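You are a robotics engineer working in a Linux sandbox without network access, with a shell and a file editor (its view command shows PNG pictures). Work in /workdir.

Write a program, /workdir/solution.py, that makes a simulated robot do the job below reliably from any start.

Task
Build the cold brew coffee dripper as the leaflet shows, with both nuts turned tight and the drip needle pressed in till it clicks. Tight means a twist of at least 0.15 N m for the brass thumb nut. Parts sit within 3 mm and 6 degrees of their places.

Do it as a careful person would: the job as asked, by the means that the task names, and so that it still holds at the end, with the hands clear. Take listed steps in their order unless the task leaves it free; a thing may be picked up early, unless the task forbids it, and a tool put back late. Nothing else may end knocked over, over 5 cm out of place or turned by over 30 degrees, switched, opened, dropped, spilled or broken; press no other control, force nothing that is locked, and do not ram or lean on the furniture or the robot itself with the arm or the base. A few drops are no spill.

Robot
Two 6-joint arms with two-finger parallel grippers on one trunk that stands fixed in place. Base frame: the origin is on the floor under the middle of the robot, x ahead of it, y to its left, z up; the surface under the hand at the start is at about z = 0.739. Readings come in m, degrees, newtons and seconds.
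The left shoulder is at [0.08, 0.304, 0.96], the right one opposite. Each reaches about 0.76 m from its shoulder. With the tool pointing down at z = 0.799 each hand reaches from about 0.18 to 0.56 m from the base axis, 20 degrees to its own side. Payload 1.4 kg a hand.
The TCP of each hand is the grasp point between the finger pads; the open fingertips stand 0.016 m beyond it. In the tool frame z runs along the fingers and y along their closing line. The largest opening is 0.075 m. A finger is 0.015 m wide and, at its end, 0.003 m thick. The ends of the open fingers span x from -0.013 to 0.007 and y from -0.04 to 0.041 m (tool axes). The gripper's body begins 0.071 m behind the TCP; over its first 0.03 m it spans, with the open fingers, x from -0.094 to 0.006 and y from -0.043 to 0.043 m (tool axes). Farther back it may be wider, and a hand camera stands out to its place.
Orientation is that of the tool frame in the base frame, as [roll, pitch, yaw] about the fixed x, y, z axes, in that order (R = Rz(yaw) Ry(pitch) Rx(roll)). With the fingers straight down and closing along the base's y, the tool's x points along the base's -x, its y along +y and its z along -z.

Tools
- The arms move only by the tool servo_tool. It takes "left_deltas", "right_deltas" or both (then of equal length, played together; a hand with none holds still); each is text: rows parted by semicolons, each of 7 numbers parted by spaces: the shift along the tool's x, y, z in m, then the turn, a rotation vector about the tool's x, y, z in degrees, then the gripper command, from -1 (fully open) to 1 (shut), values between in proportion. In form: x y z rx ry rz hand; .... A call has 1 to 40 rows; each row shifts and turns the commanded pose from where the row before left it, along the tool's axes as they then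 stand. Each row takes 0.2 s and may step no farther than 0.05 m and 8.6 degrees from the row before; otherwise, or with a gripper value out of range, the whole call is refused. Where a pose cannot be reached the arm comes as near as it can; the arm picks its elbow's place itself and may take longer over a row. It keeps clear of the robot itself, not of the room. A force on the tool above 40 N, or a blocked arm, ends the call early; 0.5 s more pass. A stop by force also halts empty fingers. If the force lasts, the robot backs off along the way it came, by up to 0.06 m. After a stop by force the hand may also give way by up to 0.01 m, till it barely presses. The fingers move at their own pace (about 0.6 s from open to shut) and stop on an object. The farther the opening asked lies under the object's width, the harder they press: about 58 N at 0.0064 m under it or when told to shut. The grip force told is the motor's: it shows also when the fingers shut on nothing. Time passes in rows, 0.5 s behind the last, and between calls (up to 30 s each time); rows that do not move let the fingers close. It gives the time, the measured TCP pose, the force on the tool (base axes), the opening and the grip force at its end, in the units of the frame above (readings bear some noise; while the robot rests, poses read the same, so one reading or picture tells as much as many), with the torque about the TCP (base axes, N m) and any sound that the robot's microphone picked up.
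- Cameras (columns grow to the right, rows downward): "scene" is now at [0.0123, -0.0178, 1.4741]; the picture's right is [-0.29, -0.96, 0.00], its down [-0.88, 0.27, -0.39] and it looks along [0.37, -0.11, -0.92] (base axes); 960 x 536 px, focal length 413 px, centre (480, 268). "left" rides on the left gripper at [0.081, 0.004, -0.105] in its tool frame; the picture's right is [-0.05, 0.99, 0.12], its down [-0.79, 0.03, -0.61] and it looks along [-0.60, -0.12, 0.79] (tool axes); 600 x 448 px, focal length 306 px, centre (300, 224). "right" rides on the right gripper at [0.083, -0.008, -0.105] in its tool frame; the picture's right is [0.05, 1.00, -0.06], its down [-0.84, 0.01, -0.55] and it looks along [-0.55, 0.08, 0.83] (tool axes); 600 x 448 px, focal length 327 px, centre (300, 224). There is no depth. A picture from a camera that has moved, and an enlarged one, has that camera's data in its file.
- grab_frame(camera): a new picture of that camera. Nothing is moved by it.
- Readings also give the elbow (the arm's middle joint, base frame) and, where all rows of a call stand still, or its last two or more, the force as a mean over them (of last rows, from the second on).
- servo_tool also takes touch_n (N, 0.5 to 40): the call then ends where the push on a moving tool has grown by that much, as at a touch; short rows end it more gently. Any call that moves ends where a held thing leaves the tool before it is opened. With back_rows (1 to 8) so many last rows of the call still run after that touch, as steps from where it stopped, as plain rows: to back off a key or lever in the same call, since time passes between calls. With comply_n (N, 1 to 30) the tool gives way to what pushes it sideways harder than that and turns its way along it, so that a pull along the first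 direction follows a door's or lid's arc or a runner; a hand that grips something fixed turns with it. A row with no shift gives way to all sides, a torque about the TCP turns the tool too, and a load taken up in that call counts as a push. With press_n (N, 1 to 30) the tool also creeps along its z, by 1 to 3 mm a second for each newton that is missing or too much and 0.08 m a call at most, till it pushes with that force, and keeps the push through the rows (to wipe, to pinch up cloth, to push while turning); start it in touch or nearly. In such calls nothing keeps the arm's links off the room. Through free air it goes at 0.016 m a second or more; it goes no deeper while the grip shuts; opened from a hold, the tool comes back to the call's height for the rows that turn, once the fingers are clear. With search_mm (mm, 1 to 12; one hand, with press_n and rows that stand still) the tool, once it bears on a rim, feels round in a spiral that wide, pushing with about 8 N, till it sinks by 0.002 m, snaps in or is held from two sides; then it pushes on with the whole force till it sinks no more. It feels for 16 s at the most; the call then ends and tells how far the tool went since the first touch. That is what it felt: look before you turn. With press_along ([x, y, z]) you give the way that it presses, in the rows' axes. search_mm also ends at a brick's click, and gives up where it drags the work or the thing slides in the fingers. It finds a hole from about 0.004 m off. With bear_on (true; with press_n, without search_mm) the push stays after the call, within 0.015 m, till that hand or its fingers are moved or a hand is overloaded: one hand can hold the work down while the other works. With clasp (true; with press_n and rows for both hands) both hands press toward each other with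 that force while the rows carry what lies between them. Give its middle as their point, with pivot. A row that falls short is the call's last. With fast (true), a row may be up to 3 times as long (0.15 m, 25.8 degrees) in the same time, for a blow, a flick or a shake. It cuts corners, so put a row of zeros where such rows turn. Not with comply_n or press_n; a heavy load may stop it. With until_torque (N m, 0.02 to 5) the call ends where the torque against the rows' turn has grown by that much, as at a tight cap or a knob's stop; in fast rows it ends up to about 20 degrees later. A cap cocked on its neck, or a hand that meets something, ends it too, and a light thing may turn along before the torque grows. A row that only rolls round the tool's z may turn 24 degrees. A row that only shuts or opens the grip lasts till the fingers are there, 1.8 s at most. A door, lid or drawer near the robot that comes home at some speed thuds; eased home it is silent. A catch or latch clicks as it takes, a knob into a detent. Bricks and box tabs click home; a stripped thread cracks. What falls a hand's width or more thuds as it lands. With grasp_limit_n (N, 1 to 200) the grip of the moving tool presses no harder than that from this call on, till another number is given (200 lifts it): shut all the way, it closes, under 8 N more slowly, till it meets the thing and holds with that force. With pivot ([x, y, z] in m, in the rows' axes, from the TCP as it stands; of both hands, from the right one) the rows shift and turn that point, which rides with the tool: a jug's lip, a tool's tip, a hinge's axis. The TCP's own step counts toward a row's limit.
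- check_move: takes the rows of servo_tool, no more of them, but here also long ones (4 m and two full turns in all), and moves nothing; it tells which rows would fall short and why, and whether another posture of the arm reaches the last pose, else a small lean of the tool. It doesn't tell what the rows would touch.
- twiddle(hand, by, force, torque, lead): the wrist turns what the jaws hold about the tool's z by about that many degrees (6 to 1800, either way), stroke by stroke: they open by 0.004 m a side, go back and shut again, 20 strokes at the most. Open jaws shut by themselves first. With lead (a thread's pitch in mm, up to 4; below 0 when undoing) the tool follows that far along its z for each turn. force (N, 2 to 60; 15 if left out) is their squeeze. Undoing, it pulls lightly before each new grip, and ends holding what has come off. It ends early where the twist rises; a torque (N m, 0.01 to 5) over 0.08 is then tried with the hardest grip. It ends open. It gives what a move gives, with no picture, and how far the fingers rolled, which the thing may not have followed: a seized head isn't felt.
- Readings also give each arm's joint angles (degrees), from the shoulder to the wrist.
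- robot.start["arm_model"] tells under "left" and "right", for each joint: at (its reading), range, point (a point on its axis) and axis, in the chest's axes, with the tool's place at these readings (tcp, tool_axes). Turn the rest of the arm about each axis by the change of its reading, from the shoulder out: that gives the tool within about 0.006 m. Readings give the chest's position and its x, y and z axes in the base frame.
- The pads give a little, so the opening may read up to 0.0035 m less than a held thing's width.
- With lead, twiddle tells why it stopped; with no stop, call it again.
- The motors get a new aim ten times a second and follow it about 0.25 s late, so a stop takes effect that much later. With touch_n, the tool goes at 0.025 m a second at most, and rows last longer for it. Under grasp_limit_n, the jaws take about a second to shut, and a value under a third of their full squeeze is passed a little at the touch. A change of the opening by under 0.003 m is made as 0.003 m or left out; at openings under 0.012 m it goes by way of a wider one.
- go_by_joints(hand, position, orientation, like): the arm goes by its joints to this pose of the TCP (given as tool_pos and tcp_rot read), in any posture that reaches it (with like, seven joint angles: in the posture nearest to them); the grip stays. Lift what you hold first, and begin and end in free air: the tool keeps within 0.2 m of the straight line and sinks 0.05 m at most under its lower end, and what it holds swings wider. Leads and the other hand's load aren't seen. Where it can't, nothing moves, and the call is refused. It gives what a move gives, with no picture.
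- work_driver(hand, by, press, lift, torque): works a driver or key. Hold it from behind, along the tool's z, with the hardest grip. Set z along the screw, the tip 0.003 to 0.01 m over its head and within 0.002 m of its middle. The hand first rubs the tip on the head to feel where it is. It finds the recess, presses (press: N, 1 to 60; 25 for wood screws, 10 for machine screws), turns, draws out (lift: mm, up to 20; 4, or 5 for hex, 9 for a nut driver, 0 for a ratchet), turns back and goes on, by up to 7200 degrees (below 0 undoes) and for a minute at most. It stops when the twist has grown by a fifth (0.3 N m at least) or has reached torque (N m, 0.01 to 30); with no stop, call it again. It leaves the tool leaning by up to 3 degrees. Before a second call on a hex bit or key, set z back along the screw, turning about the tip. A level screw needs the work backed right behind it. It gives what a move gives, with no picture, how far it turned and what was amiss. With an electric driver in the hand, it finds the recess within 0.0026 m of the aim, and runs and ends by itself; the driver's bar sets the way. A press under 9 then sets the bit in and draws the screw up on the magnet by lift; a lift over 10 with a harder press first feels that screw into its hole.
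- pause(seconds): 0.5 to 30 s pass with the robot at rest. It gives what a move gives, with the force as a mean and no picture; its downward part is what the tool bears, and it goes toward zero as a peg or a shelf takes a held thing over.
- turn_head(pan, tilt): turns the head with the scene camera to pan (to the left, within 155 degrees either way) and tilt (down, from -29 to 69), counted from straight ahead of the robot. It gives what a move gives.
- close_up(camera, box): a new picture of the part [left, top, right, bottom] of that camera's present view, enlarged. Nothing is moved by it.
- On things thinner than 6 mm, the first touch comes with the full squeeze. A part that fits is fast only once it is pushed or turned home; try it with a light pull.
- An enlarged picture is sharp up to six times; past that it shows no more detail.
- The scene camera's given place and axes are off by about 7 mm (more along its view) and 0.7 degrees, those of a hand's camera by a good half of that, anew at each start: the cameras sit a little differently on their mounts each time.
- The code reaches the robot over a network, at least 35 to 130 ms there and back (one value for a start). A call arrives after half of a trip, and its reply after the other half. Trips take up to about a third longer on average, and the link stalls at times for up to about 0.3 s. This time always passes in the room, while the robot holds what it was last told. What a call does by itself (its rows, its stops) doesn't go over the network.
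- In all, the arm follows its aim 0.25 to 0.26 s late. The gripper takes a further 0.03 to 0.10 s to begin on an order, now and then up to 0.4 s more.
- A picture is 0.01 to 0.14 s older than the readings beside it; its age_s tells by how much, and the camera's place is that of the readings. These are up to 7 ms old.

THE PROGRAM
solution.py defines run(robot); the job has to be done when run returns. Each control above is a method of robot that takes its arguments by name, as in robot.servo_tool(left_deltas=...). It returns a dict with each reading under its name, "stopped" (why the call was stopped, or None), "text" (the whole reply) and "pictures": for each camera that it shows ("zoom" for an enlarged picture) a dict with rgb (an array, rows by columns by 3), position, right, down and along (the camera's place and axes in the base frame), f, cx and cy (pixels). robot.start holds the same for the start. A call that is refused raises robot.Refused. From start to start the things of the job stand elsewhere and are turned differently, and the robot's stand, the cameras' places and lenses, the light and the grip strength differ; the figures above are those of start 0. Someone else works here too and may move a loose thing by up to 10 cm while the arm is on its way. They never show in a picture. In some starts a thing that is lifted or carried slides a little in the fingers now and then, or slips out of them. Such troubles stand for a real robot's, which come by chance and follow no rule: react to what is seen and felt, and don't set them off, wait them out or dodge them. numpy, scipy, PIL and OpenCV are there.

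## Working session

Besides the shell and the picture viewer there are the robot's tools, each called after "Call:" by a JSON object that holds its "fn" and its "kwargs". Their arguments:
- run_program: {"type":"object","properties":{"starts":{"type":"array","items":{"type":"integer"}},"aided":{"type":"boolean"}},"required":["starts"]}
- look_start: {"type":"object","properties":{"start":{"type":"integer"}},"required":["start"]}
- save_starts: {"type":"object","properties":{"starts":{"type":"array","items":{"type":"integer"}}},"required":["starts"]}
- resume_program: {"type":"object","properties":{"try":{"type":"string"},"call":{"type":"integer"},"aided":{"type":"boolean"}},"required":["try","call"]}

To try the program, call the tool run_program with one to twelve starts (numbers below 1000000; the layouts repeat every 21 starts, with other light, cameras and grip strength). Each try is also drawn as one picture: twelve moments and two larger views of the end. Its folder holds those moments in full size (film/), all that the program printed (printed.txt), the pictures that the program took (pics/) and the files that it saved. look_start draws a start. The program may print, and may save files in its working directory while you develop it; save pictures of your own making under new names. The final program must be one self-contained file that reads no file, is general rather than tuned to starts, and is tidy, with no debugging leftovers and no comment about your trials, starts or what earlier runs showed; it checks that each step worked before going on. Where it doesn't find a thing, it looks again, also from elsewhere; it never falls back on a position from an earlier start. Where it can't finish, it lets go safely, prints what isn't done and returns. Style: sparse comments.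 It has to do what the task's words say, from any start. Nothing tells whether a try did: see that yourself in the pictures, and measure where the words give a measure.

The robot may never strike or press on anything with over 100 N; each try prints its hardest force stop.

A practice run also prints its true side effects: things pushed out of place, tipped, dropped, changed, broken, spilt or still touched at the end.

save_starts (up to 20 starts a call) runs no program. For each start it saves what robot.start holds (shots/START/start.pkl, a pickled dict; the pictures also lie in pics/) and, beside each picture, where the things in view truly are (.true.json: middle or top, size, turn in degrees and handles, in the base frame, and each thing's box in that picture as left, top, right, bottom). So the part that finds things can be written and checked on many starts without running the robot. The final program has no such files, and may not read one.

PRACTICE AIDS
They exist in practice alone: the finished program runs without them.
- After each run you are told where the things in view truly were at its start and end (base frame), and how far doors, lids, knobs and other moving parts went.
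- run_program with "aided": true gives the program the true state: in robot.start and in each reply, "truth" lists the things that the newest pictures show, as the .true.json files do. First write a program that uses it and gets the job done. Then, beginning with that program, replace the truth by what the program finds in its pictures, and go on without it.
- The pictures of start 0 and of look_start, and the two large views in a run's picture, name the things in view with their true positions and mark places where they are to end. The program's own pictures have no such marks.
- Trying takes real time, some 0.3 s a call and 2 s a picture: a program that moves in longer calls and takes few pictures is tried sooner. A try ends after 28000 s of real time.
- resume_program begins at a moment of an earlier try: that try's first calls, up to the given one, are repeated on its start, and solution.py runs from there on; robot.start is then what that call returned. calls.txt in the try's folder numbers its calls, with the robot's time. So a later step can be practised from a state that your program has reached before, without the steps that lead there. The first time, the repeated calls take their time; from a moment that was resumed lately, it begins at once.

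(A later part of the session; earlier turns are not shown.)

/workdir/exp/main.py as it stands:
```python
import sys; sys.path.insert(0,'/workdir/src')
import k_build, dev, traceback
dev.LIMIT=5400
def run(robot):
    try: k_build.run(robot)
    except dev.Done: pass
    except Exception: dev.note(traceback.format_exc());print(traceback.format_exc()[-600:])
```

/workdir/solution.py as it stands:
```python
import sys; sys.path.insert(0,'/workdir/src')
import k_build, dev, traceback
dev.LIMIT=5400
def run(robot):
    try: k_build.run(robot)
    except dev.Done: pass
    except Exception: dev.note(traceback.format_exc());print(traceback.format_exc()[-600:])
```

```bash
cd /workdir && cat src/j_choose.py src/i_sight.py
```

```text
from i_sight import *


# ---------------------------------------------------------------- choosing what to move where

LIFT = 0.016
SLENDER = ('long', 'needle')


def costs_of(grasps):
    return np.array([g.cost for g in grasps])


def outward(p):
    return bearing('left' if p[1] > 0 else 'right', p)


class Tower:
    """The posts and what they carry. Each storey can tip, shear and twist in the play of its posts."""

    STOREYS = (('long', 26, 145), ('short', 155, 225))

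    def __init__(self, base):
        self.base, self.belief = base, base.world.belief

    @property
    def parts(self):
        parts = [t for t in self.base.world.things if t.parent is self.base and t.kind not in ('cup', 'beaker', 'funnel')]
        return sorted(parts, key=lambda t: -t.local[2, 3])

    @property
    def leans(self):
        return any(norm(self.belief.x[t.own[:2]]) > 6 * MM for t in self.parts if t.kind == 'shelf')

    def loosen(self, sigma):
        for posts, foot, top in self.STOREYS:
            ways = np.zeros((3, len(self.belief.x)))
            for part in self.parts:
                x, _, z = part.local[:3, 3] / MM
                if part.kind == posts:
                    moves = [(0, foot - z, 0, 1, 0, 0), (z - foot, 0, 0, 0, 1, 0), (0, 0, 0, x / (foot - top), 0, 0.5)]
                elif z > top - 20:
                    moves = [(0, foot - z, 0, 1, 0, 0), (top - foot, 0, 0, 0, 0, 0), (0, x, 0, 0, 0, 1)]
                else:
                    continue
                ways[:, part.own] = moves * np.repeat((MM, 1), 3) @ np.kron(np.eye(2), part.local[:3, :3])
            self.belief.P += (ways.T * np.square(sigma)) @ ways

    def straighten(self):
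        for part in self.parts:
            self.belief.fade(part.own, spread(0.5, 0.2, 0.2, 1))
        self.loosen(np.full(3, 0.4 * DEG))


class Planner(Observer):
    def __init__(self, robot):
        super().__init__(robot)
        self.base, self.built = self.world.one('base'), []
        self.tower = Tower(self.base)

    @property
    def step(self):
        return STEPS[len(self.built)]

    @property
    def mates(self):
        return [self.built[k] for k in self.step.on] or [self.base]

    @property
    def seat(self):
        """Where the part of this step belongs, going by the parts that take it."""
        step, mates = self.step, self.mates
        T = self.base.pose() @ frame(np.array([step.x, 0, step.z]) * MM * self.world.scale)
        if step.on:
            tops = [apply(t.place(), UP * t.shape.height) for t in mates]
            T[:2, 3] = np.mean(tops, 0)[:2]
            if len(mates) == 2:
                T[:3, :3] = rz(np.arctan2(*(tops[1] - tops[0])[1::-1]))
            elif step.kind == 'short':
                T[:3, :3] = rz(yaw_of(mates[0].pose()))
        return T

    @property
    def headroom(self):
        return (self.step.entry * self.world.scale + 14) * MM

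    def offset(self, thing):
        """How far the part is from the seat, in mm at nominal size."""
        return (thing.position - self.seat[:3, 3]) / MM / self.world.scale

    def grasps(self, thing, T, rise, home=False, without=(), **how):
        return [Grasps(Room(self.world, arm, [thing, *without], alone=True), thing, T, rise, home, **how) for arm in self.arms]

    def takings(self, thing, **how):
        rise = self.headroom if thing.parent else {'long': 0.024, 'needle': 0.026}.get(thing.kind, LIFT)
        return self.grasps(thing, thing.pose(), rise, **how)

    def free_spots(self, thing, radius, elbow_room):
        """Places on the table, the handiest first."""
        world = self.world
        grid = grid_over([(0.26, -0.56), (0.54, 0.56)], 0.035) + UP * world.table
        free = Room(world, self.arms[0], [thing], alone=True).gaps(with_radii(grid + UP * 0.012, 0.0), 0.2)
        free = np.minimum(free, world.inside_table(grid)) - radius
        appeal = np.minimum(free, elbow_room) - 0.15 * np.linalg.norm(grid[:, :2] - (0.38, 0), axis=1) - (free < 0.012)
        while appeal.max() > -0.5:
            spot = grid[np.argmax(appeal)]
            appeal[np.linalg.norm(grid - spot, axis=1) < 0.08] = -1
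            yield spot

    def stands(self, thing, elbow_room=0.06):
        """Poses in which a part stands firmly on the table."""
        stances = [] if thing.kind in SLENDER else turns(frame(), SYMMETRY.get(thing.kind, 0.1), 46 * DEG)
        return islice((shifted(T, p) for p in self.free_spots(thing, thing.shape.radius, elbow_room) for T in stances), 12)

    def beds(self, thing):
        """Poses in which a part can be laid on its side."""
        for stance in toppled(thing.kind, self.world.scale)[:1]:
            for p in islice(self.free_spots(thing, thing.shape.reach, 0.06), 3):
                yield from (shifted(T, p) for T in turns(frame(R=rz(outward(p))) @ stance, 2 * np.pi, 61 * DEG))

    def on_edge(self, thing, T):
        """The part tipped away from the robot, but only so far that it rocks back to T when let go."""
        shape, a = thing.shape, outward(T[:3, 3])
        foot = np.max(shape.corners[shape.corners[:, 2] < SLACK] @ T[:3, :3].T @ heading(a))
        edge, tip = T[:3, 3] + foot * heading(a), min(np.arctan(foot / shape.skin[:, 2].mean()) / 2, 24 * DEG)
        return frame(edge, rot(tip * heading(a + np.pi / 2))) @ shifted(T, -edge)

    def stops(self, thing):
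        """The grasps at the seat and at places on the way, each with what it costs to go on from there."""
        leavings = self.grasps(thing, self.seat, self.headroom, True)
        through = costs_of(leavings)
        yield leavings, 0
        for T in (*self.stands(thing), *(self.beds(thing) if thing.fallen else ())):
            ways = [self.grasps(thing, T, LIFT)]
            onward = np.min(costs_of(ways[0]) + through) + 2
            if thing.fallen and T[2, 2] > 0.5:
                ways.append(self.grasps(thing, self.on_edge(thing, T), LIFT))
            for leavings in ways:
                through = np.minimum(through, costs_of(leavings) + onward)
                yield leavings, onward

    def plan(self, takings, stops):
        """The cheapest way to bring one of the things to one of the stops: the thing and its two grasps."""
        best, enough = (np.inf,), min(g.cost.min() for pair in takings.values() for g in pair)
        for rank, (leavings, onward) in enumerate(stops if np.isfinite(enough) else ()):
            for thing in takings:
                for taking, leaving in zip(takings[thing], leavings):
                    whim = self.world.rng.uniform(0, 1.5 * max(0, self.setbacks - 1), len(taking.cost))
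                    cost = taking.cost + leaving.cost + onward + whim
                    k = np.argmin(cost)
                    if cost[k] < best[0]:
                        best = (cost[k], thing, taking.best[k], leaving.best[k])
            enough += 1 if rank else 6 + min(12, *(g.cost.min() for g in leavings))
            if best[0] <= enough:
                break
        note('plan', list(takings)[0].kind, best[0], *([best[2].arm.name, (best[2].arm.posture(best[2].tool) / DEG).round(), 'lean', np.arccos(-best[2].tool[2, 2]) / DEG, np.arccos(-best[3].tool[2, 2]) / DEG, 'home' if best[3].home else best[3].part[:3, 2:].T.ravel()] if len(best) > 1 else []))  # DEV
        return best[1:]

    def plan_pinch(self, thing):
        """A plan to bring a hollow part nearer by its rim, which reaches farther than a grasp across it."""
        if thing.kind not in HOLLOW:
            return ()
        pinches, room = rim_pinches(thing.kind, self.world.scale), Room(self.world, self.arms[0], [thing], alone=True)
        takings, holds = self.takings(thing, holds=pinches, width=RIM), np.array([squared(T) for T in pinches])
        for taking, (k, hold) in product(takings, enumerate(holds)):
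            tipped = apply(taking.best[k].tool @ inv(hold), thing.shape.skin * self.world.scale)
            taking.cost[k] += 0 if room.gaps(with_radii(tipped, 3 * MM)).min() > 0 else np.inf
        return self.plan({thing: takings}, ((self.grasps(thing, T, LIFT, holds=holds, width=RIM), 0) for T in self.stands(thing)))

    def plan_shift(self, thing):
        """A plan to move a toppled part to a handier place, held wherever the fingers can get at it."""
        if not thing.fallen:
            return ()
        places = [(leavings[0].pose, onward) for leavings, onward in self.stops(thing) if 0 < onward < np.inf]
        for width, holds in odd_holds(thing.kind, self.world.scale):
            grasps = partial(self.grasps, thing, rise=LIFT, holds=holds, width=width)
            plan = self.plan({thing: grasps(thing.pose())}, ((grasps(T), onward) for T, onward in places))
            if plan:
                return plan
        return ()

    def plan_room(self, thing):
        """A plan to set aside a part that keeps the hands from this one or from its seat."""
        def cost(without):
            rest = costs_of(self.grasps(thing, self.seat, self.headroom, True, without)).min() if walled_in else through
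            return np.min(costs_of(self.takings(thing, without=without)) + rest)

        through = np.min([costs_of(leavings) + onward for leavings, onward in self.stops(thing)], 0)
        walled_in = np.isinf(through.min())
        spot = self.seat[:3, 3] if walled_in else thing.middle
        others = [t for t in self.world.loose() if t.kind not in (*FITTINGS, *SLENDER) and t is not thing]
        others = sorted(others, key=lambda t: norm((t.middle - spot)[:2]) - t.shape.height / 2)[:5]
        for count in (1, 2, 3):
            groups = {group: cost(group) for group in combinations(others, count)}
            for other in dict.fromkeys(t for group in sorted(groups, key=groups.get) if groups[group] < 50 for t in group):
                plan = self.plan({other: self.takings(other)}, ((self.grasps(other, T, LIFT), 0) for T in self.stands(other, 0.13)))
                if plan:
                    return plan
        return ()

    def plan_drag(self, thing, count=5000):
        """An arm, the pose in which its shut fingers bear on a low part, and the way along which they draw it."""
        world, rng, skin = self.world, self.world.rng, apply(thing.place(), thing.shape.skin)
        found = [(np.inf,)]
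        for arm in self.arms if thing.fallen or thing.shape.height < 1.4 * thing.shape.radius else ():
            room, out = Room(world, arm, [thing], alone=True), bearing(arm.name, thing.middle)
            axes = tool_axes(rng.normal(out, 0.3, count), rng.uniform(0, 1.2, count)) @ rz(rng.integers(-1, 2, count) * np.pi / 2)
            tools = frame(rng.choice(skin, count) + rng.normal(0, 5 * MM, (count, 3)), axes) @ frame(-TIPS)
            tools = tools[arm.leeway(arm.posture(raised(tools, 0.02))) > 2 * DEG]
            tools = tools[arm.leeway(arm.posture(tools)) > 2 * DEG]

            def depth(poses):
                return -room.only(thing, thing.pose()).gaps(moved_balls(poses, hand_balls(0))).min(-1, initial=1)

            tools = tools[np.maximum(depth(raised(tools, 4 * MM)), depth(raised(tools, 12 * MM))) < 0][:500]
            for way in 0.045 * rz(out + np.arange(12) * np.pi / 6)[..., 0]:
                free = [room.gaps(with_radii(skin + t * way, 0.0)).min() for t in (0, 0.3, 0.6, 1)]
                if min(free[1:]) < min(free[0] - MM, 0) or world.inside_table(thing.middle + way) < 0.08:
                    continue
                bite = np.minimum([depth(shifted(tools, t * way)) for t in (0.1, 0.17)], 5 * MM).mean(0)
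                q = arm.posture(np.array([shifted(tools[bite > 2.5 * MM], t * way) for t in (0, 0.5, 1)]))
                usable = np.all((arm.leeway(q) > 2 * DEG) & (room.clearance(q, 0) > 3 * MM), 0)
                remote = abs(norm((thing.middle + way - shoulder(arm.name))[:2]) - 0.36) - min(free[-1], 0.025)
                found += [(remote - 8 * b, arm, T, way) for b, T in zip(bite[bite > 2.5 * MM][usable], arm.tool(q[0, usable]))]
        note('drag', thing.kind, len(found))  # DEV
        return min(found, key=lambda row: row[0])[1:]

    def plan_righting(self):
        """A part and a grasp by which a free hand can bring the leaning tower upright."""
        parts = self.tower.parts
        for thing in [t for t in parts if t in self.built and t.kind not in ('filter', 'nut', 'needle')]:
            takings = self.grasps(thing, thing.pose(), 0)
            for arm, taking in zip(self.arms, takings):
                taking.cost += np.inf if arm.load else 0
            plan = self.plan({thing: takings}, [(self.grasps(thing, thing.nominal(), 0, without=parts), 0)])
            if plan:
                return plan[:2]
        return ()

    def plan_leaving(self, arm, reluctance):
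        """How the held part can be left as it now sits in the fingers: in its seat, or else on the table."""
        thing, room = arm.load, Room(self.world, arm, alone=True)
        as_held = partial(Grasps, room, thing, holds=np.array([inv(thing.pose()) @ arm.pose()]), width=arm.gap + MM)
        ways = [(6 + k / 2, as_held(T, LIFT)) for k, T in enumerate(self.stands(thing))]
        ways += [(14, as_held(self.on_edge(thing, T), LIFT)) for T in self.stands(thing)]
        ways += [(18, as_held(T, LIFT)) for T in self.beds(thing)]
        if thing.kind == self.step.kind and not self.base.lost:
            ways.append((reluctance + 20 * self.tower.leans, as_held(self.seat, self.headroom, True)))
        if not any(np.isfinite(grasps.cost[0]) for _, grasps in ways):
            raise Setback(f'there is no way to put the {thing.kind} down')
        extra, grasps = min(ways, key=lambda way: way[0] + way[1].cost[0])
        note('leaving', thing.kind, extra + grasps.cost[0], grasps.best[0].home)  # DEV
        return grasps.best[0]
from h_arm import *


# ---------------------------------------------------------------- looking

LOOKOUTS = np.array([(4, 7, 91, 81, 0, -9), (-8, -10, 107, 66, -12, -35), (-22, 49, 27, 72, 0, 0), (-46, 1, 97, 78, 3, 41)])


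class Observer:
    """Keeps the world's belief in step with what the cameras show."""

    def __init__(self, robot):
        self.robot, self.world = robot, World(robot.start, Arm)
        self.arms = list(self.world.arms.values())
        self.views = {name: Picture(data, name) for name, data in robot.start['pictures'].items()}
        self.heard, self.setbacks = '', 0
        for arm in self.arms:
            arm.connect(self.call)

    def call(self, tool, **arguments):
        try:
            reply = getattr(self.robot, tool)(**arguments)
        except self.robot.Refused as refusal:
            raise Setback(f'the robot refused {tool}: {refusal}') from refusal
        self.heard += str(reply.get('heard', ''))
        if 'left_tool_pos' in reply:
            for arm in self.arms:
                arm.take_readings(reply)
        if tool == 'servo_tool' and (reply['stopped'] or 'out of reach' in reply['text']):
            for arm in self.arms:
                arm.girth += 6 * MM * (f'{arm.name} hand out of reach' in reply['text'])
                arm.stay(reply)
            raise Stopped(reply['stopped'] or 'the arm fell short')
        return reply

    def whole(self, camera):
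        self.raw = self.call('grab_frame', camera=camera)['pictures'][camera]
        self.views[camera] = Picture(self.raw, camera)
        return self.views[camera]

    def close_up(self, camera, points):
        """An enlarged picture of these points."""
        view, arm = self.views[camera], self.world.arms.get(camera)
        P = apply(inv(arm.pose() @ arm.mount if arm else self.world.camera(view)), points)
        uv = np.clip(view.project(P), 0, view.size)
        half = view.size / 2 * np.clip(np.max((np.ptp(uv, axis=0) + 30) / view.size), 0.4 if arm else 0.2, 1)
        if half[0] > 0.42 * view.size[0]:
            return self.whole(camera)
        middle = np.clip((uv.min(0) + uv.max(0)) / 2, half, view.size - half)
        box = [float(value) for value in (*(middle - half), *(middle + half))]
        return Picture(self.call('close_up', camera=camera, box=box)['pictures']['zoom'], camera)

    def mosaic(self):
        """The whole table, from enlarged parts of the scene camera's view."""
        view = self.whole('scene')
        near = view.project(apply(inv(view.told), (0.16, 0, self.world.table)))[1]
        half, tiles = view.size / 6, []
        for row in (1, 2.85):
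            for column in (-1.88, 0, 1.88):
                middle = np.clip((view.size[0] / 2 + column * half[0], near - row * half[1]), half, view.size - half)
                box = [float(value) for value in (*(middle - half), *(middle + half))]
                tiles.append(self.call('close_up', camera='scene', box=box)['pictures']['zoom'])
        return Picture(stitch(self.raw, tiles), 'scene')

    def pictures(self, arm, points):
        """Close-ups from the arm's camera and, unless the points are hidden from it, from the scene camera."""
        scene = self.views['scene']
        seen = unhidden(apply(inv(self.world.camera(scene)), evenly(points, 60)), self.world.blockers(scene, self.world.things))
        return [self.close_up(camera, points) for camera in (arm.name, 'scene')[:1 + (seen.mean() > 0.1)]]

    def sight(self, pictures, things, *doubts, least=0.55, toll=0.03):
        """Fits the things to the pictures; each doubt tells how far some things may have shifted."""
        world, tried = self.world, []
        before = world.belief.P.copy()
        for k, doubt in enumerate(({}, *doubts)):
            world.belief.P = before.copy()
            for thing, sigma in doubt.items():
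                thing.loosen(sigma)
            fit = world.fit(pictures, things)
            expected = 8 + sum(len(t.support) * CLARITY.get(things[t.index].kind, 1) for t in fit.traces)
            tried.append((np.prod(fit.support()) / expected - toll * k, fit, world.belief.P))
            if tried[-1][0] > 0.74 - 0.08 * k and fit.x @ fit.x < 12 + 20 * k:
                break
        mark, fit, world.belief.P = max(tried, key=lambda row: row[0])
        import dev; dev.sighted(self, pictures, things, tried, fit)  # DEV
        if mark < least - 0.03 * min(self.setbacks, 5):
            world.belief.P = before
            return False
        world.accept(fit)
        return True

    def go(self, arm, goal, opening=None):
        """Takes the arm to a posture, round whatever is in the way."""
        gap = arm.gap if opening is None else max(arm.gap, opening)
        load = np.zeros((0, 4))
        if arm.load:
            load = with_radii(apply(inv(arm.pose()) @ arm.load.place(), evenly(arm.load.shape.skin, 90)), 1 * MM)
        path = Room(self.world, arm).route(arm.aim, goal, gap, load)
        if path is None:
            raise Setback('there is no free way for the arm')
        arm.opening = arm.opening if opening is None else opening
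        arm.travel(path)

    def park(self, *arms):
        for arm in arms:
            if np.abs(arm.aim - arm.parked).max() > 0.2:
                self.go(arm, arm.parked, None if arm.load else OPEN)

    def look_around(self, arm, stray=0):
        """Looks over the table from several postures, which also tells the arm's joint errors."""
        world, side = self.world, SIDE[arm.name]
        for q in LOOKOUTS * (side, 1, 1, 1, 1, side):
            q = (q + world.rng.normal(0, stray, 6) * (1, 0, 0, 0, 0, 1) - world.rng.uniform(0, stray) * np.eye(6)[3]) * DEG
            if arm.leeway(q) < 0 or Room(world, arm).clearance(q, OPEN) < 0.025:
                continue
            self.go(arm, q)
            picture = self.whole(arm.name)
            back = inv(world.camera(picture))
            seen = [t for t in world.known() if t.kind not in (*FITTINGS, *GLASS) and picture.shows(apply(back, t.middle), 25)]
            seen = sorted(seen, key=lambda t: -t.shape.reach / norm(apply(back, t.middle)))[:8]
            if seen:
                self.sight([picture], seen, {}, {})
            if len(world.known()) < len(world.things):
                Finder(world, picture).find_lost()
        self.park(arm)

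    def survey(self):
        world = self.world
        for arm in self.arms:
            world.fit_fingers(self.views[arm.name])
            arm.travel([arm.aim, arm.parked])
        self.call('turn_head', pan=0, tilt=56)
        self.call('pause', seconds=0.5)
        finder = Finder(world, self.mosaic())
        finder.find_lost()
        for arm in self.arms:
            self.look_around(arm)
        finder.find_lost(lenient=True)
        unseen = [t for t in world.things if t.lost and t.kind not in FITTINGS]
        for thing in unseen:
            thing.lose()
        if unseen:
            self.search()
        world.belief.loosen(SCALE, 0.008)

    def search(self):
        """Looks over the table from the head and, while a part is missing, with the hands' cameras."""
        def missing():
            return {t.kind for t in self.world.things if t.lost and t.astray}

        self.park(*self.arms)
        finder = Finder(self.world, self.mosaic())
        finder.review()
        for arm in self.arms:
            if missing() and not arm.load:
                self.look_around(arm, min(6 * self.setbacks + 4, 22))
        finder.find_lost(lenient=True, kinds=missing())
```

```bash
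cd /workdir && cat src/h_arm.py src/g_plan.py src/dev.py
```

```text
from g_plan import *


# ---------------------------------------------------------------- moving

class Setback(Exception):
    """A step didn't go as planned and has to be begun again."""


class Stopped(Setback):
    """The robot ended a move early."""


class Astray(Setback):
    """A thing isn't where it was thought to be."""


class Arm(Limb):
    """Moves by true poses, which it turns into the poses that have to be commanded."""

    FRICTION = np.array([0.05, 0.3, 0.12, 0.45, 0.45, 0.48]) * DEG
    LAG = np.array([0, 0, 0, 0.45, 0.45, 0.45])
    STIFFNESS = np.array([400, 400, 400, 10, 10, 10])

    def connect(self, call):
        self.call, self.opening, self.load = call, OPEN, None
        self.command = self.read
        self.relax()

    def relax(self):
        """Takes the place where the arm has got to as the place where it is meant to be."""
        self.meant, self.sense, self.trim = self.q, np.zeros(6), np.zeros(6)

    @property
    def aim(self):
        """The true posture that the present command stands for."""
        return self.meant + self.error(self.levers_at(self.meant))

    @property
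    def parked(self):
        a = SIDE[self.name] * 65 * DEG
        return inverse(self.name, frame(shoulder(self.name) + 0.25 * heading(a) + UP * 0.05, tool_axes(a, 0)))

    def send(self, commands, **options):
        """Each command is a pose or a new opening of the fingers."""
        rows, now, stride = [], self.command, np.array([0.048, 8.3 * DEG]) * (3 if options.get('fast') else 1)
        for T in commands:
            if np.isscalar(T):
                self.opening, T = T, now
            last, count = now, 1 + int(np.max(gap_between(now, T) / stride))
            for k in range(count):
                D = inv(now) @ blend(last, T, (k + 1) / count)
                shift, turn = D[:3, 3].round(4), (rotvec(D[:3, :3]) / DEG).round(2)
                now = now @ frame(shift, rot(turn * DEG))
                rows.append((' '.join(f'{value:.4f}' for value in (*shift, *turn, 1 - 2 * self.opening / OPEN)), now))
        for k in range(0, len(rows), 40):
            texts, poses = zip(*rows[k:k + 40])
            self.call('servo_tool', **{self.name + '_deltas': '; '.join(texts)}, **options)
            self.command = poses[-1]

    def stay(self, reply):
        """Makes the place where the arm stands its command."""
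        self.command = self.read
        self.relax()
        position, orientation, like = (reply[self.name + key] for key in ('_tool_pos', '_tcp_rot', '_joint angles'))
        with suppress(Setback):
            self.call('go_by_joints', hand=self.name, position=position, orientation=orientation, like=like)

    def follow(self, postures, opening=None, **options):
        """Goes through these true postures, one in each row, with each joint's command ahead by its friction and lag."""
        aims = []
        for q in self.angles_to_read(np.array(postures)):
            self.sense, self.meant = np.clip(self.sense + (q - self.meant) / (0.25 * DEG), -1, 1), q
            aims.append(q + self.sense * self.FRICTION + self.trim)
        aims += self.LAG * np.diff(aims, axis=0, append=aims[-1:])
        self.send([opening] * (opening is not None) + list(forward(self.name, np.clip(aims, JOINT_LOW, JOINT_HIGH))), **options)

    def travel(self, path):
        postures = []
        for a, b in zip(path, path[1:]):
            stretch = self.subdivide(np.array([a, b]), 0.032 if self.load else 0.042, 7.5 * DEG)
            postures += [(2 * a + stretch[1]) / 3, *(stretch[1:-1]), (stretch[-2] + 2 * b) / 3, b]
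        self.trim = np.zeros(6)
        self.follow(postures + postures[-1:])

    def straight(self, start, *poses, step):
        """Postures from pose to pose, at most `step` apart."""
        way = []
        for A, B in zip((start,) + poses, poses):
            count = 1 + int(np.max(np.divide(gap_between(A, B), (step, 6 * DEG))))
            way += [blend(A, B, (k + 1) / count) for k in range(count)]
        return list(self.posture(np.array(way)))

    def line(self, *poses, step=0.012, **options):
        postures = self.straight(self.tool(self.aim), *poses, step=step)
        self.follow(postures + postures[-1:], **options)

    def stroke(self, T, run_up=0.007 * UP):
        """Comes to T with every joint from one side. What that misses by repeats, and is allowed for from then on."""
        start = self.posture(shifted(T, run_up)) + np.array([0.35, 0, 0, 0, -0.7, 0.7]) * DEG
        postures = self.straight(self.tool(self.aim), self.tool(start), step=0.01)
        self.follow(postures + list(start + np.outer((0, 0.35, 0.65, 0.87, 1, 1), self.posture(T) - start)))

    def learn(self):
        self.trim = np.clip(self.trim + 0.8 * (self.meant - self.q), -1.5 * DEG, 1.5 * DEG)

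    def settle(self, T, within, run_up=0.007 * UP):
        for k in range(4):
            self.stroke(T, run_up)
            miss = apply(self.pose(), TIPS) - apply(T, TIPS)
            note('   settle', miss / MM, gap_between(T, self.pose())[1] / DEG, self.trim / DEG)  # DEV
            if norm(miss) < within * (1 + k / 3):
                return
            if norm(miss) > 6 * MM:
                raise Setback("something is in the hand's way")
            self.learn()

    @contextmanager
    def way_back(self):
        """If the work inside fails, takes the hand straight back to where that began."""
        start = self.tool(self.aim)
        try:
            yield
        except Setback:
            with suppress(Setback):
                self.ease()
                self.line(start, step=0.008)
            raise

    def jaws(self, opening, squeeze=200):
        self.send([opening], grasp_limit_n=squeeze)
        return self.gap

    def ease(self, *opening):
        """Takes the strain out of the joints, so that the hand doesn't jump when the fingers open."""
        self.relax()
        self.send([blend(self.command, self.read, 0.5), self.read, self.read, *opening])

    def wind_up(self, q, point):
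        """How far the soft joints' commands must lead for each newton of straight downward push at a point."""
        _, points, axes = chain(self.name, q)
        return -np.cross(axes, point - points)[..., 2] / self.STIFFNESS

    def press(self, T, point, more):
        """Aims at T and pushes down on the point by so many newtons more."""
        q = self.posture(T)
        self.trim = self.trim + more * self.wind_up(q, point)
        self.trim[3:] += 0.5 * np.clip(self.meant - self.q, -DEG, DEG)[3:]
        self.follow([q] * 3)

    @property
    def twisting(self):
        """The clockwise torque that the wrist puts on what it holds, by how far it lags beyond its friction."""
        axes = chain(self.name, self.q)[2][4:, 2]
        return -axes @ ((self.meant + self.trim - self.q) * self.STIFFNESS)[4:] / (axes @ axes)
from f_find import *


# ---------------------------------------------------------------- planning

# Width of each part where it is held, and the heights over its foot that suit the fingertips, in mm.
GRIPS = {'cup': (60, (15, 23)), 'beaker': (52, (55, 72)), 'funnel': (56, (10, 15)), 'long': (22, (100, 120)),
         'shelf': (13.5, (2.5,)), 'amber': (54, (36, 52)), 'filter': (12, (39, 43)), 'dish': (56, (7, 11)),
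         'short': (22, (42, 58)), 'nut': (24.4, (4, 6)), 'flask': (60, (42, 62)), 'needle': (12.6, (82,)),
         'lid': (60, (7, 10))}
SHELF_WALL, RIM = 29.25, 3.5 * MM
HOLLOW = ('cup', 'beaker', 'funnel', 'amber', 'dish', 'flask')
# The leaflet's steps, in mm: the part, its place along the base, the height of its foot over the base's foot, how far
# over that it first passes another part, where the snug fit begins, and the earlier steps whose parts take it.
Step = namedtuple('Step', 'kind x z entry snug on')
STEPS = [Step(*row) for row in (
    ('cup', 0, 12, 14, 14, ()), ('beaker', 0, 16, 28, 28, (0,)), ('funnel', 0, 93, 8, 8, (1,)),
    ('long', -SPAN, 13, 13, 13, ()), ('long', SPAN, 13, 13, 13, ()), ('shelf', 0, 145, 23, 23, (3, 4)),
    ('amber', 0, 127, 28, 28, (5,)), ('filter', 0, 131, 59, 30, (6,)), ('dish', 0, 184, 6, 6, (6,)),
    ('short', -SPAN, 155, 13, 13, (3,)), ('short', SPAN, 155, 13, 13, (4,)), ('shelf', 0, 225, 20, 20, (9, 10)),
    ('nut', -SPAN, 241, 4, 4, (9,)), ('nut', SPAN, 241, 4, 4, (10,)), ('flask', 0, 213, 22, 22, (11,)),
    ('needle', 0, 217, 73, 12, (14,)), ('lid', 0, 284, 31, 31, (14,)))]
NUT_TRAVEL, PITCH = 6, 1
TIGHT, HARDEST_PUSH, STRETCHED = 0.28, 30, 48 * DEG


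def grip_across(lean):
    """The tool's pose when it has an upright body between its fingertips at the origin."""
    deeper = np.sign(lean) * np.interp(abs(lean) / DEG, (30, 55, 70, 80), (0, 4.5, 4.5, 3)) * MM
    return frame((deeper, 0, 0), tool_axes(0, lean)) @ frame((np.interp(lean % np.pi, (0, 40 * DEG), (2.5 * MM, -2 * MM)), 0, -0.016))


def styles(kind, size):
    """Ways to hold a part, as tool poses in its frame, and what each costs."""
    found = []
    for lean in np.array([0, 8, 16, 24, 31, 37, 43, 48, 52, 55, 58, 61, 65, 70, 80, 90, 105, -75, -90]) * DEG:
        tips = grip_across(lean)
        for k, height in enumerate(GRIPS[kind][1]):
            cost = ((lean - 10 * DEG) / (45 * DEG)) ** 2 + 0.3 * k
            if kind == 'shelf':
                found += [(frame(R=rz(a * DEG)) @ shifted(tips, np.array([0, side * SHELF_WALL, height]) * MM * size),
                           cost + abs(a) / 40) for side in (-1, 1) for a in (-14, 0, 14) if 0 <= lean < 60 * DEG]
            else:
                found.append((raised(tips, height * MM * size), cost))
    return [np.array(column) for column in zip(*found)]


def odd_holds(kind, size):
    """For each stretch of a toppled part, its width and the holds there that do for shifting it."""
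    profile = SHAPES[kind].pieces[0].outer.profile * size
    leans = [(lean - back) * DEG for lean in (32, 40, 50, 62, 75, 90, 105, 120) for back in (0, 180)]
    for (radius, low), (_, high) in zip(profile, profile[1:]):
        if high - low > 2.5 * MM:
            heights = np.linspace(low, high, 3 + 2 * int((high - low) / 0.02))[1::2]
            yield 2 * radius, np.array([raised(grip_across(lean), height) for lean in leans for height in heights])


def rim_pinches(kind, size):
    """Tool poses in a hollow part's frame that have its rim between the fingers, most of them aslant."""
    shape = SHAPES[kind]
    return np.array([frame((0, side * (shape.radius * size - 1.5 * MM), shape.height * size - 8 * MM),
                           rx(-side * slant * DEG) @ tool_axes(0, lean * DEG)) @ frame(-PADS)
                     for side, lean, slant in product((-1, 1), (-20, 0, 20, 40), (0, 14, 24, 32, 38, 44, 50, 56))])


def squared(hold):
    """The hold that comes of a slanted pinch once the part has tipped flat against the pads."""
    middle, closing = apply(hold, PADS), hold[:3, 1]
    return frame(middle, rot(unit(np.cross(UP, closing)) * np.arcsin(closing[2]))) @ shifted(hold, -middle)


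class Room:
    """What an arm can run into."""

    def __init__(self, world, arm, but=(), alone=False):
        self.world, self.arm = world, arm
        self.items = [(t.shape, t.pose(), world.size_of(t.kind)) for t in world.known(but) if not t.held]
        self.items.append((TRUNK, np.eye(4), 1.0))
        for other in () if alone else set(world.arms.values()) - {arm}:
            balls = other.balls()[FINGER_BALLS - 12:] + (0, 0, 0, 0.02)
            self.items.append((Shape(Balls(np.vstack([balls, (*other.pose()[:3, 3], 0.06)]))), np.eye(4), 1.0))

    def only(self, thing, T):
        room = copy(self)
        room.items = [(thing.shape, T, self.world.size_of(thing.kind))]
        return room

    def gaps(self, balls, far=0.04):
        """Distance from each ball to the nearest thing."""
        flat = balls.reshape(-1, 4)
        P, r = flat[:, :3], flat[:, 3]
        nearest = np.full(len(P), far)
        low, high = P.min(0, initial=9) - 0.05 - far, P.max(0, initial=-9) + 0.05 + far
        for shape, T, size in self.items:
            middle, half = apply(T, shape.middle * size), np.abs(T[:3, :3]) @ (shape.high - shape.middle) * size
            if np.all(middle + half > low) and np.all(middle - half < high):
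                k = np.flatnonzero(P[:, 2] - r - nearest < middle[2] + half[2])
                k = k[np.max(np.abs(P[k] - middle) - half, 1) < r[k] + nearest[k]]
                if len(k):
                    nearest[k] = np.minimum(nearest[k], shape.distance(apply(inv(T), P[k]) / size) * size - r[k])
        return nearest.reshape(balls.shape[:-1])

    def clearance(self, q, gap, load=np.zeros((0, 4))):
        """The least room round the arm in each posture; the fingers may come nearer the table than the rest."""
        balls = self.arm.balls(q, gap, load)
        over_table = balls[..., 2] - balls[..., 3] - self.world.table
        over_table[..., :FINGER_BALLS] *= 6
        room = np.minimum(self.gaps(balls), over_table)
        room[..., FINGER_BALLS:] -= 3 * MM
        room[..., -LINK_BALLS:] -= 5 * MM
        return np.minimum(room.min(-1), 3 * self.arm.self_gap(q))

    def passable(self, path, gap, load, margin, ends):
        """Whether the joint path keeps the margin, which shrinks toward ends that lie closer to things."""
        q = self.arm.subdivide(path, 0.012, 4 * DEG)
        at = self.arm.tool(q)[:, :3, 3]
        for end, clearance in ends:
            way = np.linalg.norm(at - self.arm.tool(end)[:3, 3], axis=1) + 0.05 * np.abs(q - end).max(1)
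            margin = np.minimum(margin, clearance - 1.5 * MM + 0.15 * way)
        return bool(np.all(self.clearance(q, gap, load) > margin))

    def route(self, start, goal, gap, load):
        """Postures that lead from start to goal, or None."""
        arm, rng = self.arm, self.world.rng
        ends = [(q, float(self.clearance(q, gap, load))) for q in (start, goal)]
        for margin, count in ((0.025, 60), (0.015, 150), (0.007, 300)):
            def free(*path):
                return self.passable(path, gap, load, margin, ends)

            if free(start, goal):
                return [start, goal]
            share = np.clip(rng.uniform(-0.4, 1.4, (6 * count, 1)), 0, 1)
            T = arm.tool(start + share * (goal - start))
            out = unit((T[:, :3, 3] - shoulder(arm.name)) * (1, 1, 0))
            bold = rng.uniform(0.1, 1, (len(T), 1))
            shift = UP * rng.uniform(0, 0.25, (len(T), 1)) - out * rng.uniform(0, 0.15, (len(T), 1)) + rng.normal(0, 0.04, (len(T), 3))
            via = arm.posture(shifted(T, bold * shift))
            via[:, 3] = np.minimum(via[:, 3], JOINT_HIGH[3] - 9 * DEG)
            via = via[arm.leeway(via) > 2 * DEG]
            via = via[self.clearance(via, gap, load) > margin][:count]
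            via = sorted(via, key=lambda q: arm.way(start, q) + arm.way(q, goal))
            firsts, lasts = [], []
            for q in via:
                first, last = free(start, q), free(q, goal)
                if first and last:
                    return [start, q, goal]
                firsts, lasts = firsts + [q] * first, lasts + [q] * last
                for a, b in [(q, b) for b in lasts[-4:] if first] + [(a, q) for a in firsts[-4:] if last]:
                    if free(a, b):
                        return [start, a, b, goal]
        return None


# The tool's pose at the part, the part's pose, the open hand's pose clear of it, the width that is held, the opening,
# the lift that frees the part, and whether this is where the part belongs.
Grasp = namedtuple('Grasp', 'arm tool part clear width opening rise home')


class Grasps:
    """For each way to hold a thing, the best side from which an arm takes or leaves it at one pose."""

    def __init__(self, room, thing, T, rise, home=False, holds=None, width=None):
        arm, size, kind = room.arm, room.world.size_of(thing.kind), thing.kind
        holds, cost = styles(kind, size) if holds is None else (holds, np.zeros(len(holds)))
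        width = width or GRIPS[kind][0] * MM * size
        opening = min(OPEN, width + (0.008 if home else 0.016) + 0.014 * np.abs(holds[:, 2, 1]).max())
        if kind in SYMMETRY:
            sides = np.arange(0, 6.2, SYMMETRY[kind])
        elif 25 * DEG < tilt_of(T) < 155 * DEG:
            sides = np.arctan2(T[2, 1], T[2, 0]) + np.arange(0, 6.2, 15 * DEG)
        else:
            sides = bearing(arm.name, T[:3, 3]) - yaw_of(T) + np.arange(0, 6.2, 15 * DEG)
        parts = T @ frame(R=rz(sides))
        tools = parts @ holds[:, None]
        total = cost[:, None] + 12 * tools[..., 2, 1] ** 2
        total[np.abs(tools[..., 2, 1] - holds[:, None, 2, 1]) > 0.55] = np.inf
        itself = room.only(thing, T)

        def toll(poses, gap, live, loaded=False):
            """What it costs to be there, for the worst of the poses."""
            tolls = np.where(live, 0.0, np.inf)
            for pose in poses:
                q = arm.posture(pose)
                leeway = arm.leeway(q)
                tolls[leeway < 2 * DEG] = np.inf
                k = np.isfinite(tolls)
                clear = room.clearance(q[k], gap)
                if not loaded:
                    clear = np.minimum(clear, 6 * itself.gaps(arm.balls(q[k], gap), 0.006).min(-1, initial=1))
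                tight = np.where(clear > 1 * MM, 4 * np.exp(-np.abs(clear) / 0.005), np.inf) + 3 * np.exp(-leeway[k] / (5 * DEG))
                tolls[k] = np.maximum(tolls[k], tight + (q[k, 4] / 1.1) ** 2 + (q[k, 5] / 2.5) ** 2)
            return tolls

        total += toll([tools], opening, np.isfinite(total))
        if kind == 'needle' and home:
            q = arm.posture(tools)
            lead = HARDEST_PUSH * arm.wind_up(q, T[:3, 3])
            total += np.abs(lead).max(-1) / (10 * DEG) + np.maximum(0, 1 - arm.leeway(q + lead) / (2 * DEG))
        total += 0.5 * toll([raised(tools, rise), raised(tools, rise / 2)], width, np.isfinite(total), True)
        tips = tools[..., :3, 3] + 0.016 * tools[..., :3, 2]
        over = (apply(T, thing.shape.corners * size)[:, 2].max() - tips[..., 2:]) + max(0.022, 0.6 * rise * (kind == 'filter'))
        back = -tools[..., :3, 2]
        beside = (thing.shape.radius * size + 0.03) / (np.linalg.norm(back[..., :2], axis=-1, keepdims=True) + 1e-6)
        ways = np.array([back * np.minimum(over / np.maximum(back[..., 2:], 0.1), beside), UP * over])
        tolls = np.array([toll([shifted(tools, way * t) for t in (1, 0.6, 0.3)], opening, np.isfinite(total)) for way in ways])
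        total += 0.5 * tolls.min(0)
        self.pose, self.cost = T, total.min(1)
        clear = shifted(tools, np.where((tolls[0] <= tolls[1])[..., None], *ways))
        self.best = [Grasp(arm, tools[k, s], parts[s], clear[k, s], width, opening, rise, home)
                     for k, s in enumerate(total.argmin(1))]
import sys, time, os, pickle, re, numpy as np, cv2
np.set_printoptions(precision=2,suppress=True,linewidth=220)
TIME={};LIMIT=3000;BEAT=time.time();OUT=None;REC=None;N=0;STOP=99;T0=time.time()
def note(*a):
    global OUT
    if OUT is None: OUT=open('say.txt','w')
    print('%d/%.0f/%.0f'%(REC.n,REC.t,time.time()-T0) if REC else '',*[('%.3g'%x if isinstance(x,float) else re.sub(r'\[ +','[',re.sub(' +',' ',str(x))) if isinstance(x,np.ndarray) else x) for x in a],file=OUT,flush=True)
class Done(BaseException): pass
def watchdog():
    import faulthandler
    while time.time()-BEAT<240 and time.time()-T0<LIMIT: time.sleep(2)
    faulthandler.dump_traceback(open('hang.txt','w'));os._exit(3)
class Rec:
    def __init__(s, robot):
        global REC
        s._r=robot; s.start=robot.start; s.Refused=robot.Refused; s.n=0; s.t=robot.start.get('time_s',0); s.f=open('log.pkl','wb'); s.last=robot.start;REC=s;s.truth={}
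        s._put('start',{},robot.start)
        import threading;threading.Thread(target=watchdog,daemon=True).start()
    def _put(s,name,kw,r):
        global BEAT;BEAT=time.time()
        d={k:v for k,v in r.items() if k!='pictures'};d['real']=time.time()-T0;d['took']=dict(TIME)
        d['pictures']={c:{k:v for k,v in p.items() if k!='rgb'} for c,p in r['pictures'].items()}
        pickle.dump((s.n,name,kw,d),s.f); s.f.flush()
        if r.get('truth'): s.truth=r['truth']
    def __getattr__(s,name):
        def call(**kw):
            t0=time.time();r=getattr(s._r,name)(**kw);TIME[name]=TIME.get(name,0)+time.time()-t0;s.n+=1; s._put(name,kw,r);s.t=r.get('time_s',s.t)
            if 'left_tool_pos' in r: s.last=r
            if r.get('stopped'): note('STOP',r['stopped'][:110])
            for l in r['text'].splitlines():
                if re.search('sound|heard|click|thud|crack',l): note('SOUND',l[:150])
            return r
        return call
def sighted(job,pictures,things,tried,fit):
    global N
    w=job.world;x=w.outcome(fit);t=things[0];N+=1
    arm=w.arms.get(pictures[0].camera)
    from a_geom import inv,apply
    rel=lambda x: t.pose(x)[:3,3]-(arm.pose(x)[:3,3] if arm else 0)
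    note('    sight#%d'%N,','.join(t.kind for t in things),' '.join('%.2f'%r[0] for r in tried),' '.join('%.2f/%d'%fit.support(view=v) for v in range(len(pictures))),'z2 %.0f'%(fit.x@fit.x),'d',(rel(x)-rel(w.belief.x))*1000)
    ims=[]
    for v,p in enumerate(pictures):
        im=p.rgb.copy()
        for tr in fit.traces:
            if tr.view==v:
                for u,s in zip(tr.uv,tr.support): cv2.circle(im,tuple((u*8).round().astype(int).tolist()),6,(0,255,0) if s>.4 else (255,0,0),-1,cv2.LINE_AA,3)
        ims.append(cv2.resize(im,None,fx=448/im.shape[0],fy=448/im.shape[0],interpolation=cv2.INTER_AREA))
    os.makedirs('ov',exist_ok=True);cv2.imwrite('ov_%03d.jpg'%N,np.hstack(ims)[...,::-1])
def checkpoint(job):
    r=job.robot;job.robot=None
    for v in job.views.values():
        for k in ('tones','hues','pyramid'): v.__dict__.pop(k,None)
    import gzip
    keep={k:v.rgb for k,v in job.views.items()};raw=job.raw;job.raw=None
    for v in job.views.values(): v.rgb=None
    pickle.dump(job,gzip.open('state_%d.pkl'%REC.n,'wb',1));job.robot=r;job.raw=raw
    for k,v in job.views.items(): v.rgb=keep[k]
    note('== checkpoint',len(job.built),'s %.4f table %.4f real %.0f'%(job.world.scale,job.world.table,time.time()-T0),'cpu %.0f'%time.process_time(),{k:round(v) for k,v in TIME.items()})
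    truth(job)
    if len(job.built)>=STOP: raise Done
def truth(job):
    T=REC.truth if REC else [];b=[t for t in T if 'base' in t['name']]
    if b:
        b=b[0];s=b['size'][0]/.2;a=np.radians(b['yaw']);R=np.array([[np.cos(a),np.sin(a)],[-np.sin(a),np.cos(a)]])
        note('   truth s %.3f'%s,b['centre'],b['yaw'],*['%s %s %s t%.0f%s;'%(t['name'].split()[-1],(d*1000/s).round(),((np.array(t['foot_top_z'])-b['foot_top_z'][0])*1000/s).round(1),t.get('tilt',0),' y%.0f'%((t['yaw']-b['yaw']+45)%90-45) if 'post' in t['name'] or 'shelf' in t['name'] else '') for t in T[::-1] if t is not b and np.all(np.abs(d:=R@(np.array(t['centre'])-b['centre'])[:2])<(.1,.06))])
def restore(f,robot=None):
    import gzip
    job=pickle.load(gzip.open(f,'rb'));job.robot=robot
    from c_shapes import SHAPES
    for t in job.world.things: t.shape=SHAPES[t.kind]
    for a in job.world.arms.values(): a.levers=a.levers_at(a.q)
    import j_choose;job.tower=j_choose.Tower(job.base)
    if REC: REC.n=int(f.split('_')[-1][:-4])
    return job
def final(job):
    note('== final',len(job.built),'real %.0f'%(time.time()-T0),'cpu %.0f'%time.process_time(),{k:round(v) for k,v in TIME.items()})
    if REC and not job.base.lost:
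        import numpy as np
        p=job.close_up('scene',np.vstack([t.corners for t in [job.base]+job.built]));cv2.imwrite('final.jpg',p.rgb[...,::-1]);truth(job)

def setback(job):
    if REC and job.setbacks>=7: final(job);raise Done
```

```bash
cd /workdir && cp exp/main.py solution.py && cat tools/s.sh
```

```text
#!/bin/bash
# short log of runs
for d in "$@"; do echo "## $d"; grep -E 'SETBACK|STOP|SOUND|final|Trace|Error|seated False|screw|misfit|leaving|pressed|plan .*(inf|\[0\.)' $d/say.txt | grep -v 'torque grew' | cut -c1-125; grep checkpoint $d/say.txt | sed -n '1p;4p;$p' | cut -c1-60; grep truth $d/say.txt | tail -1 | sed -E 's/ t0//g; s/\. +/ /g; s/ +/ /g' ; done
```

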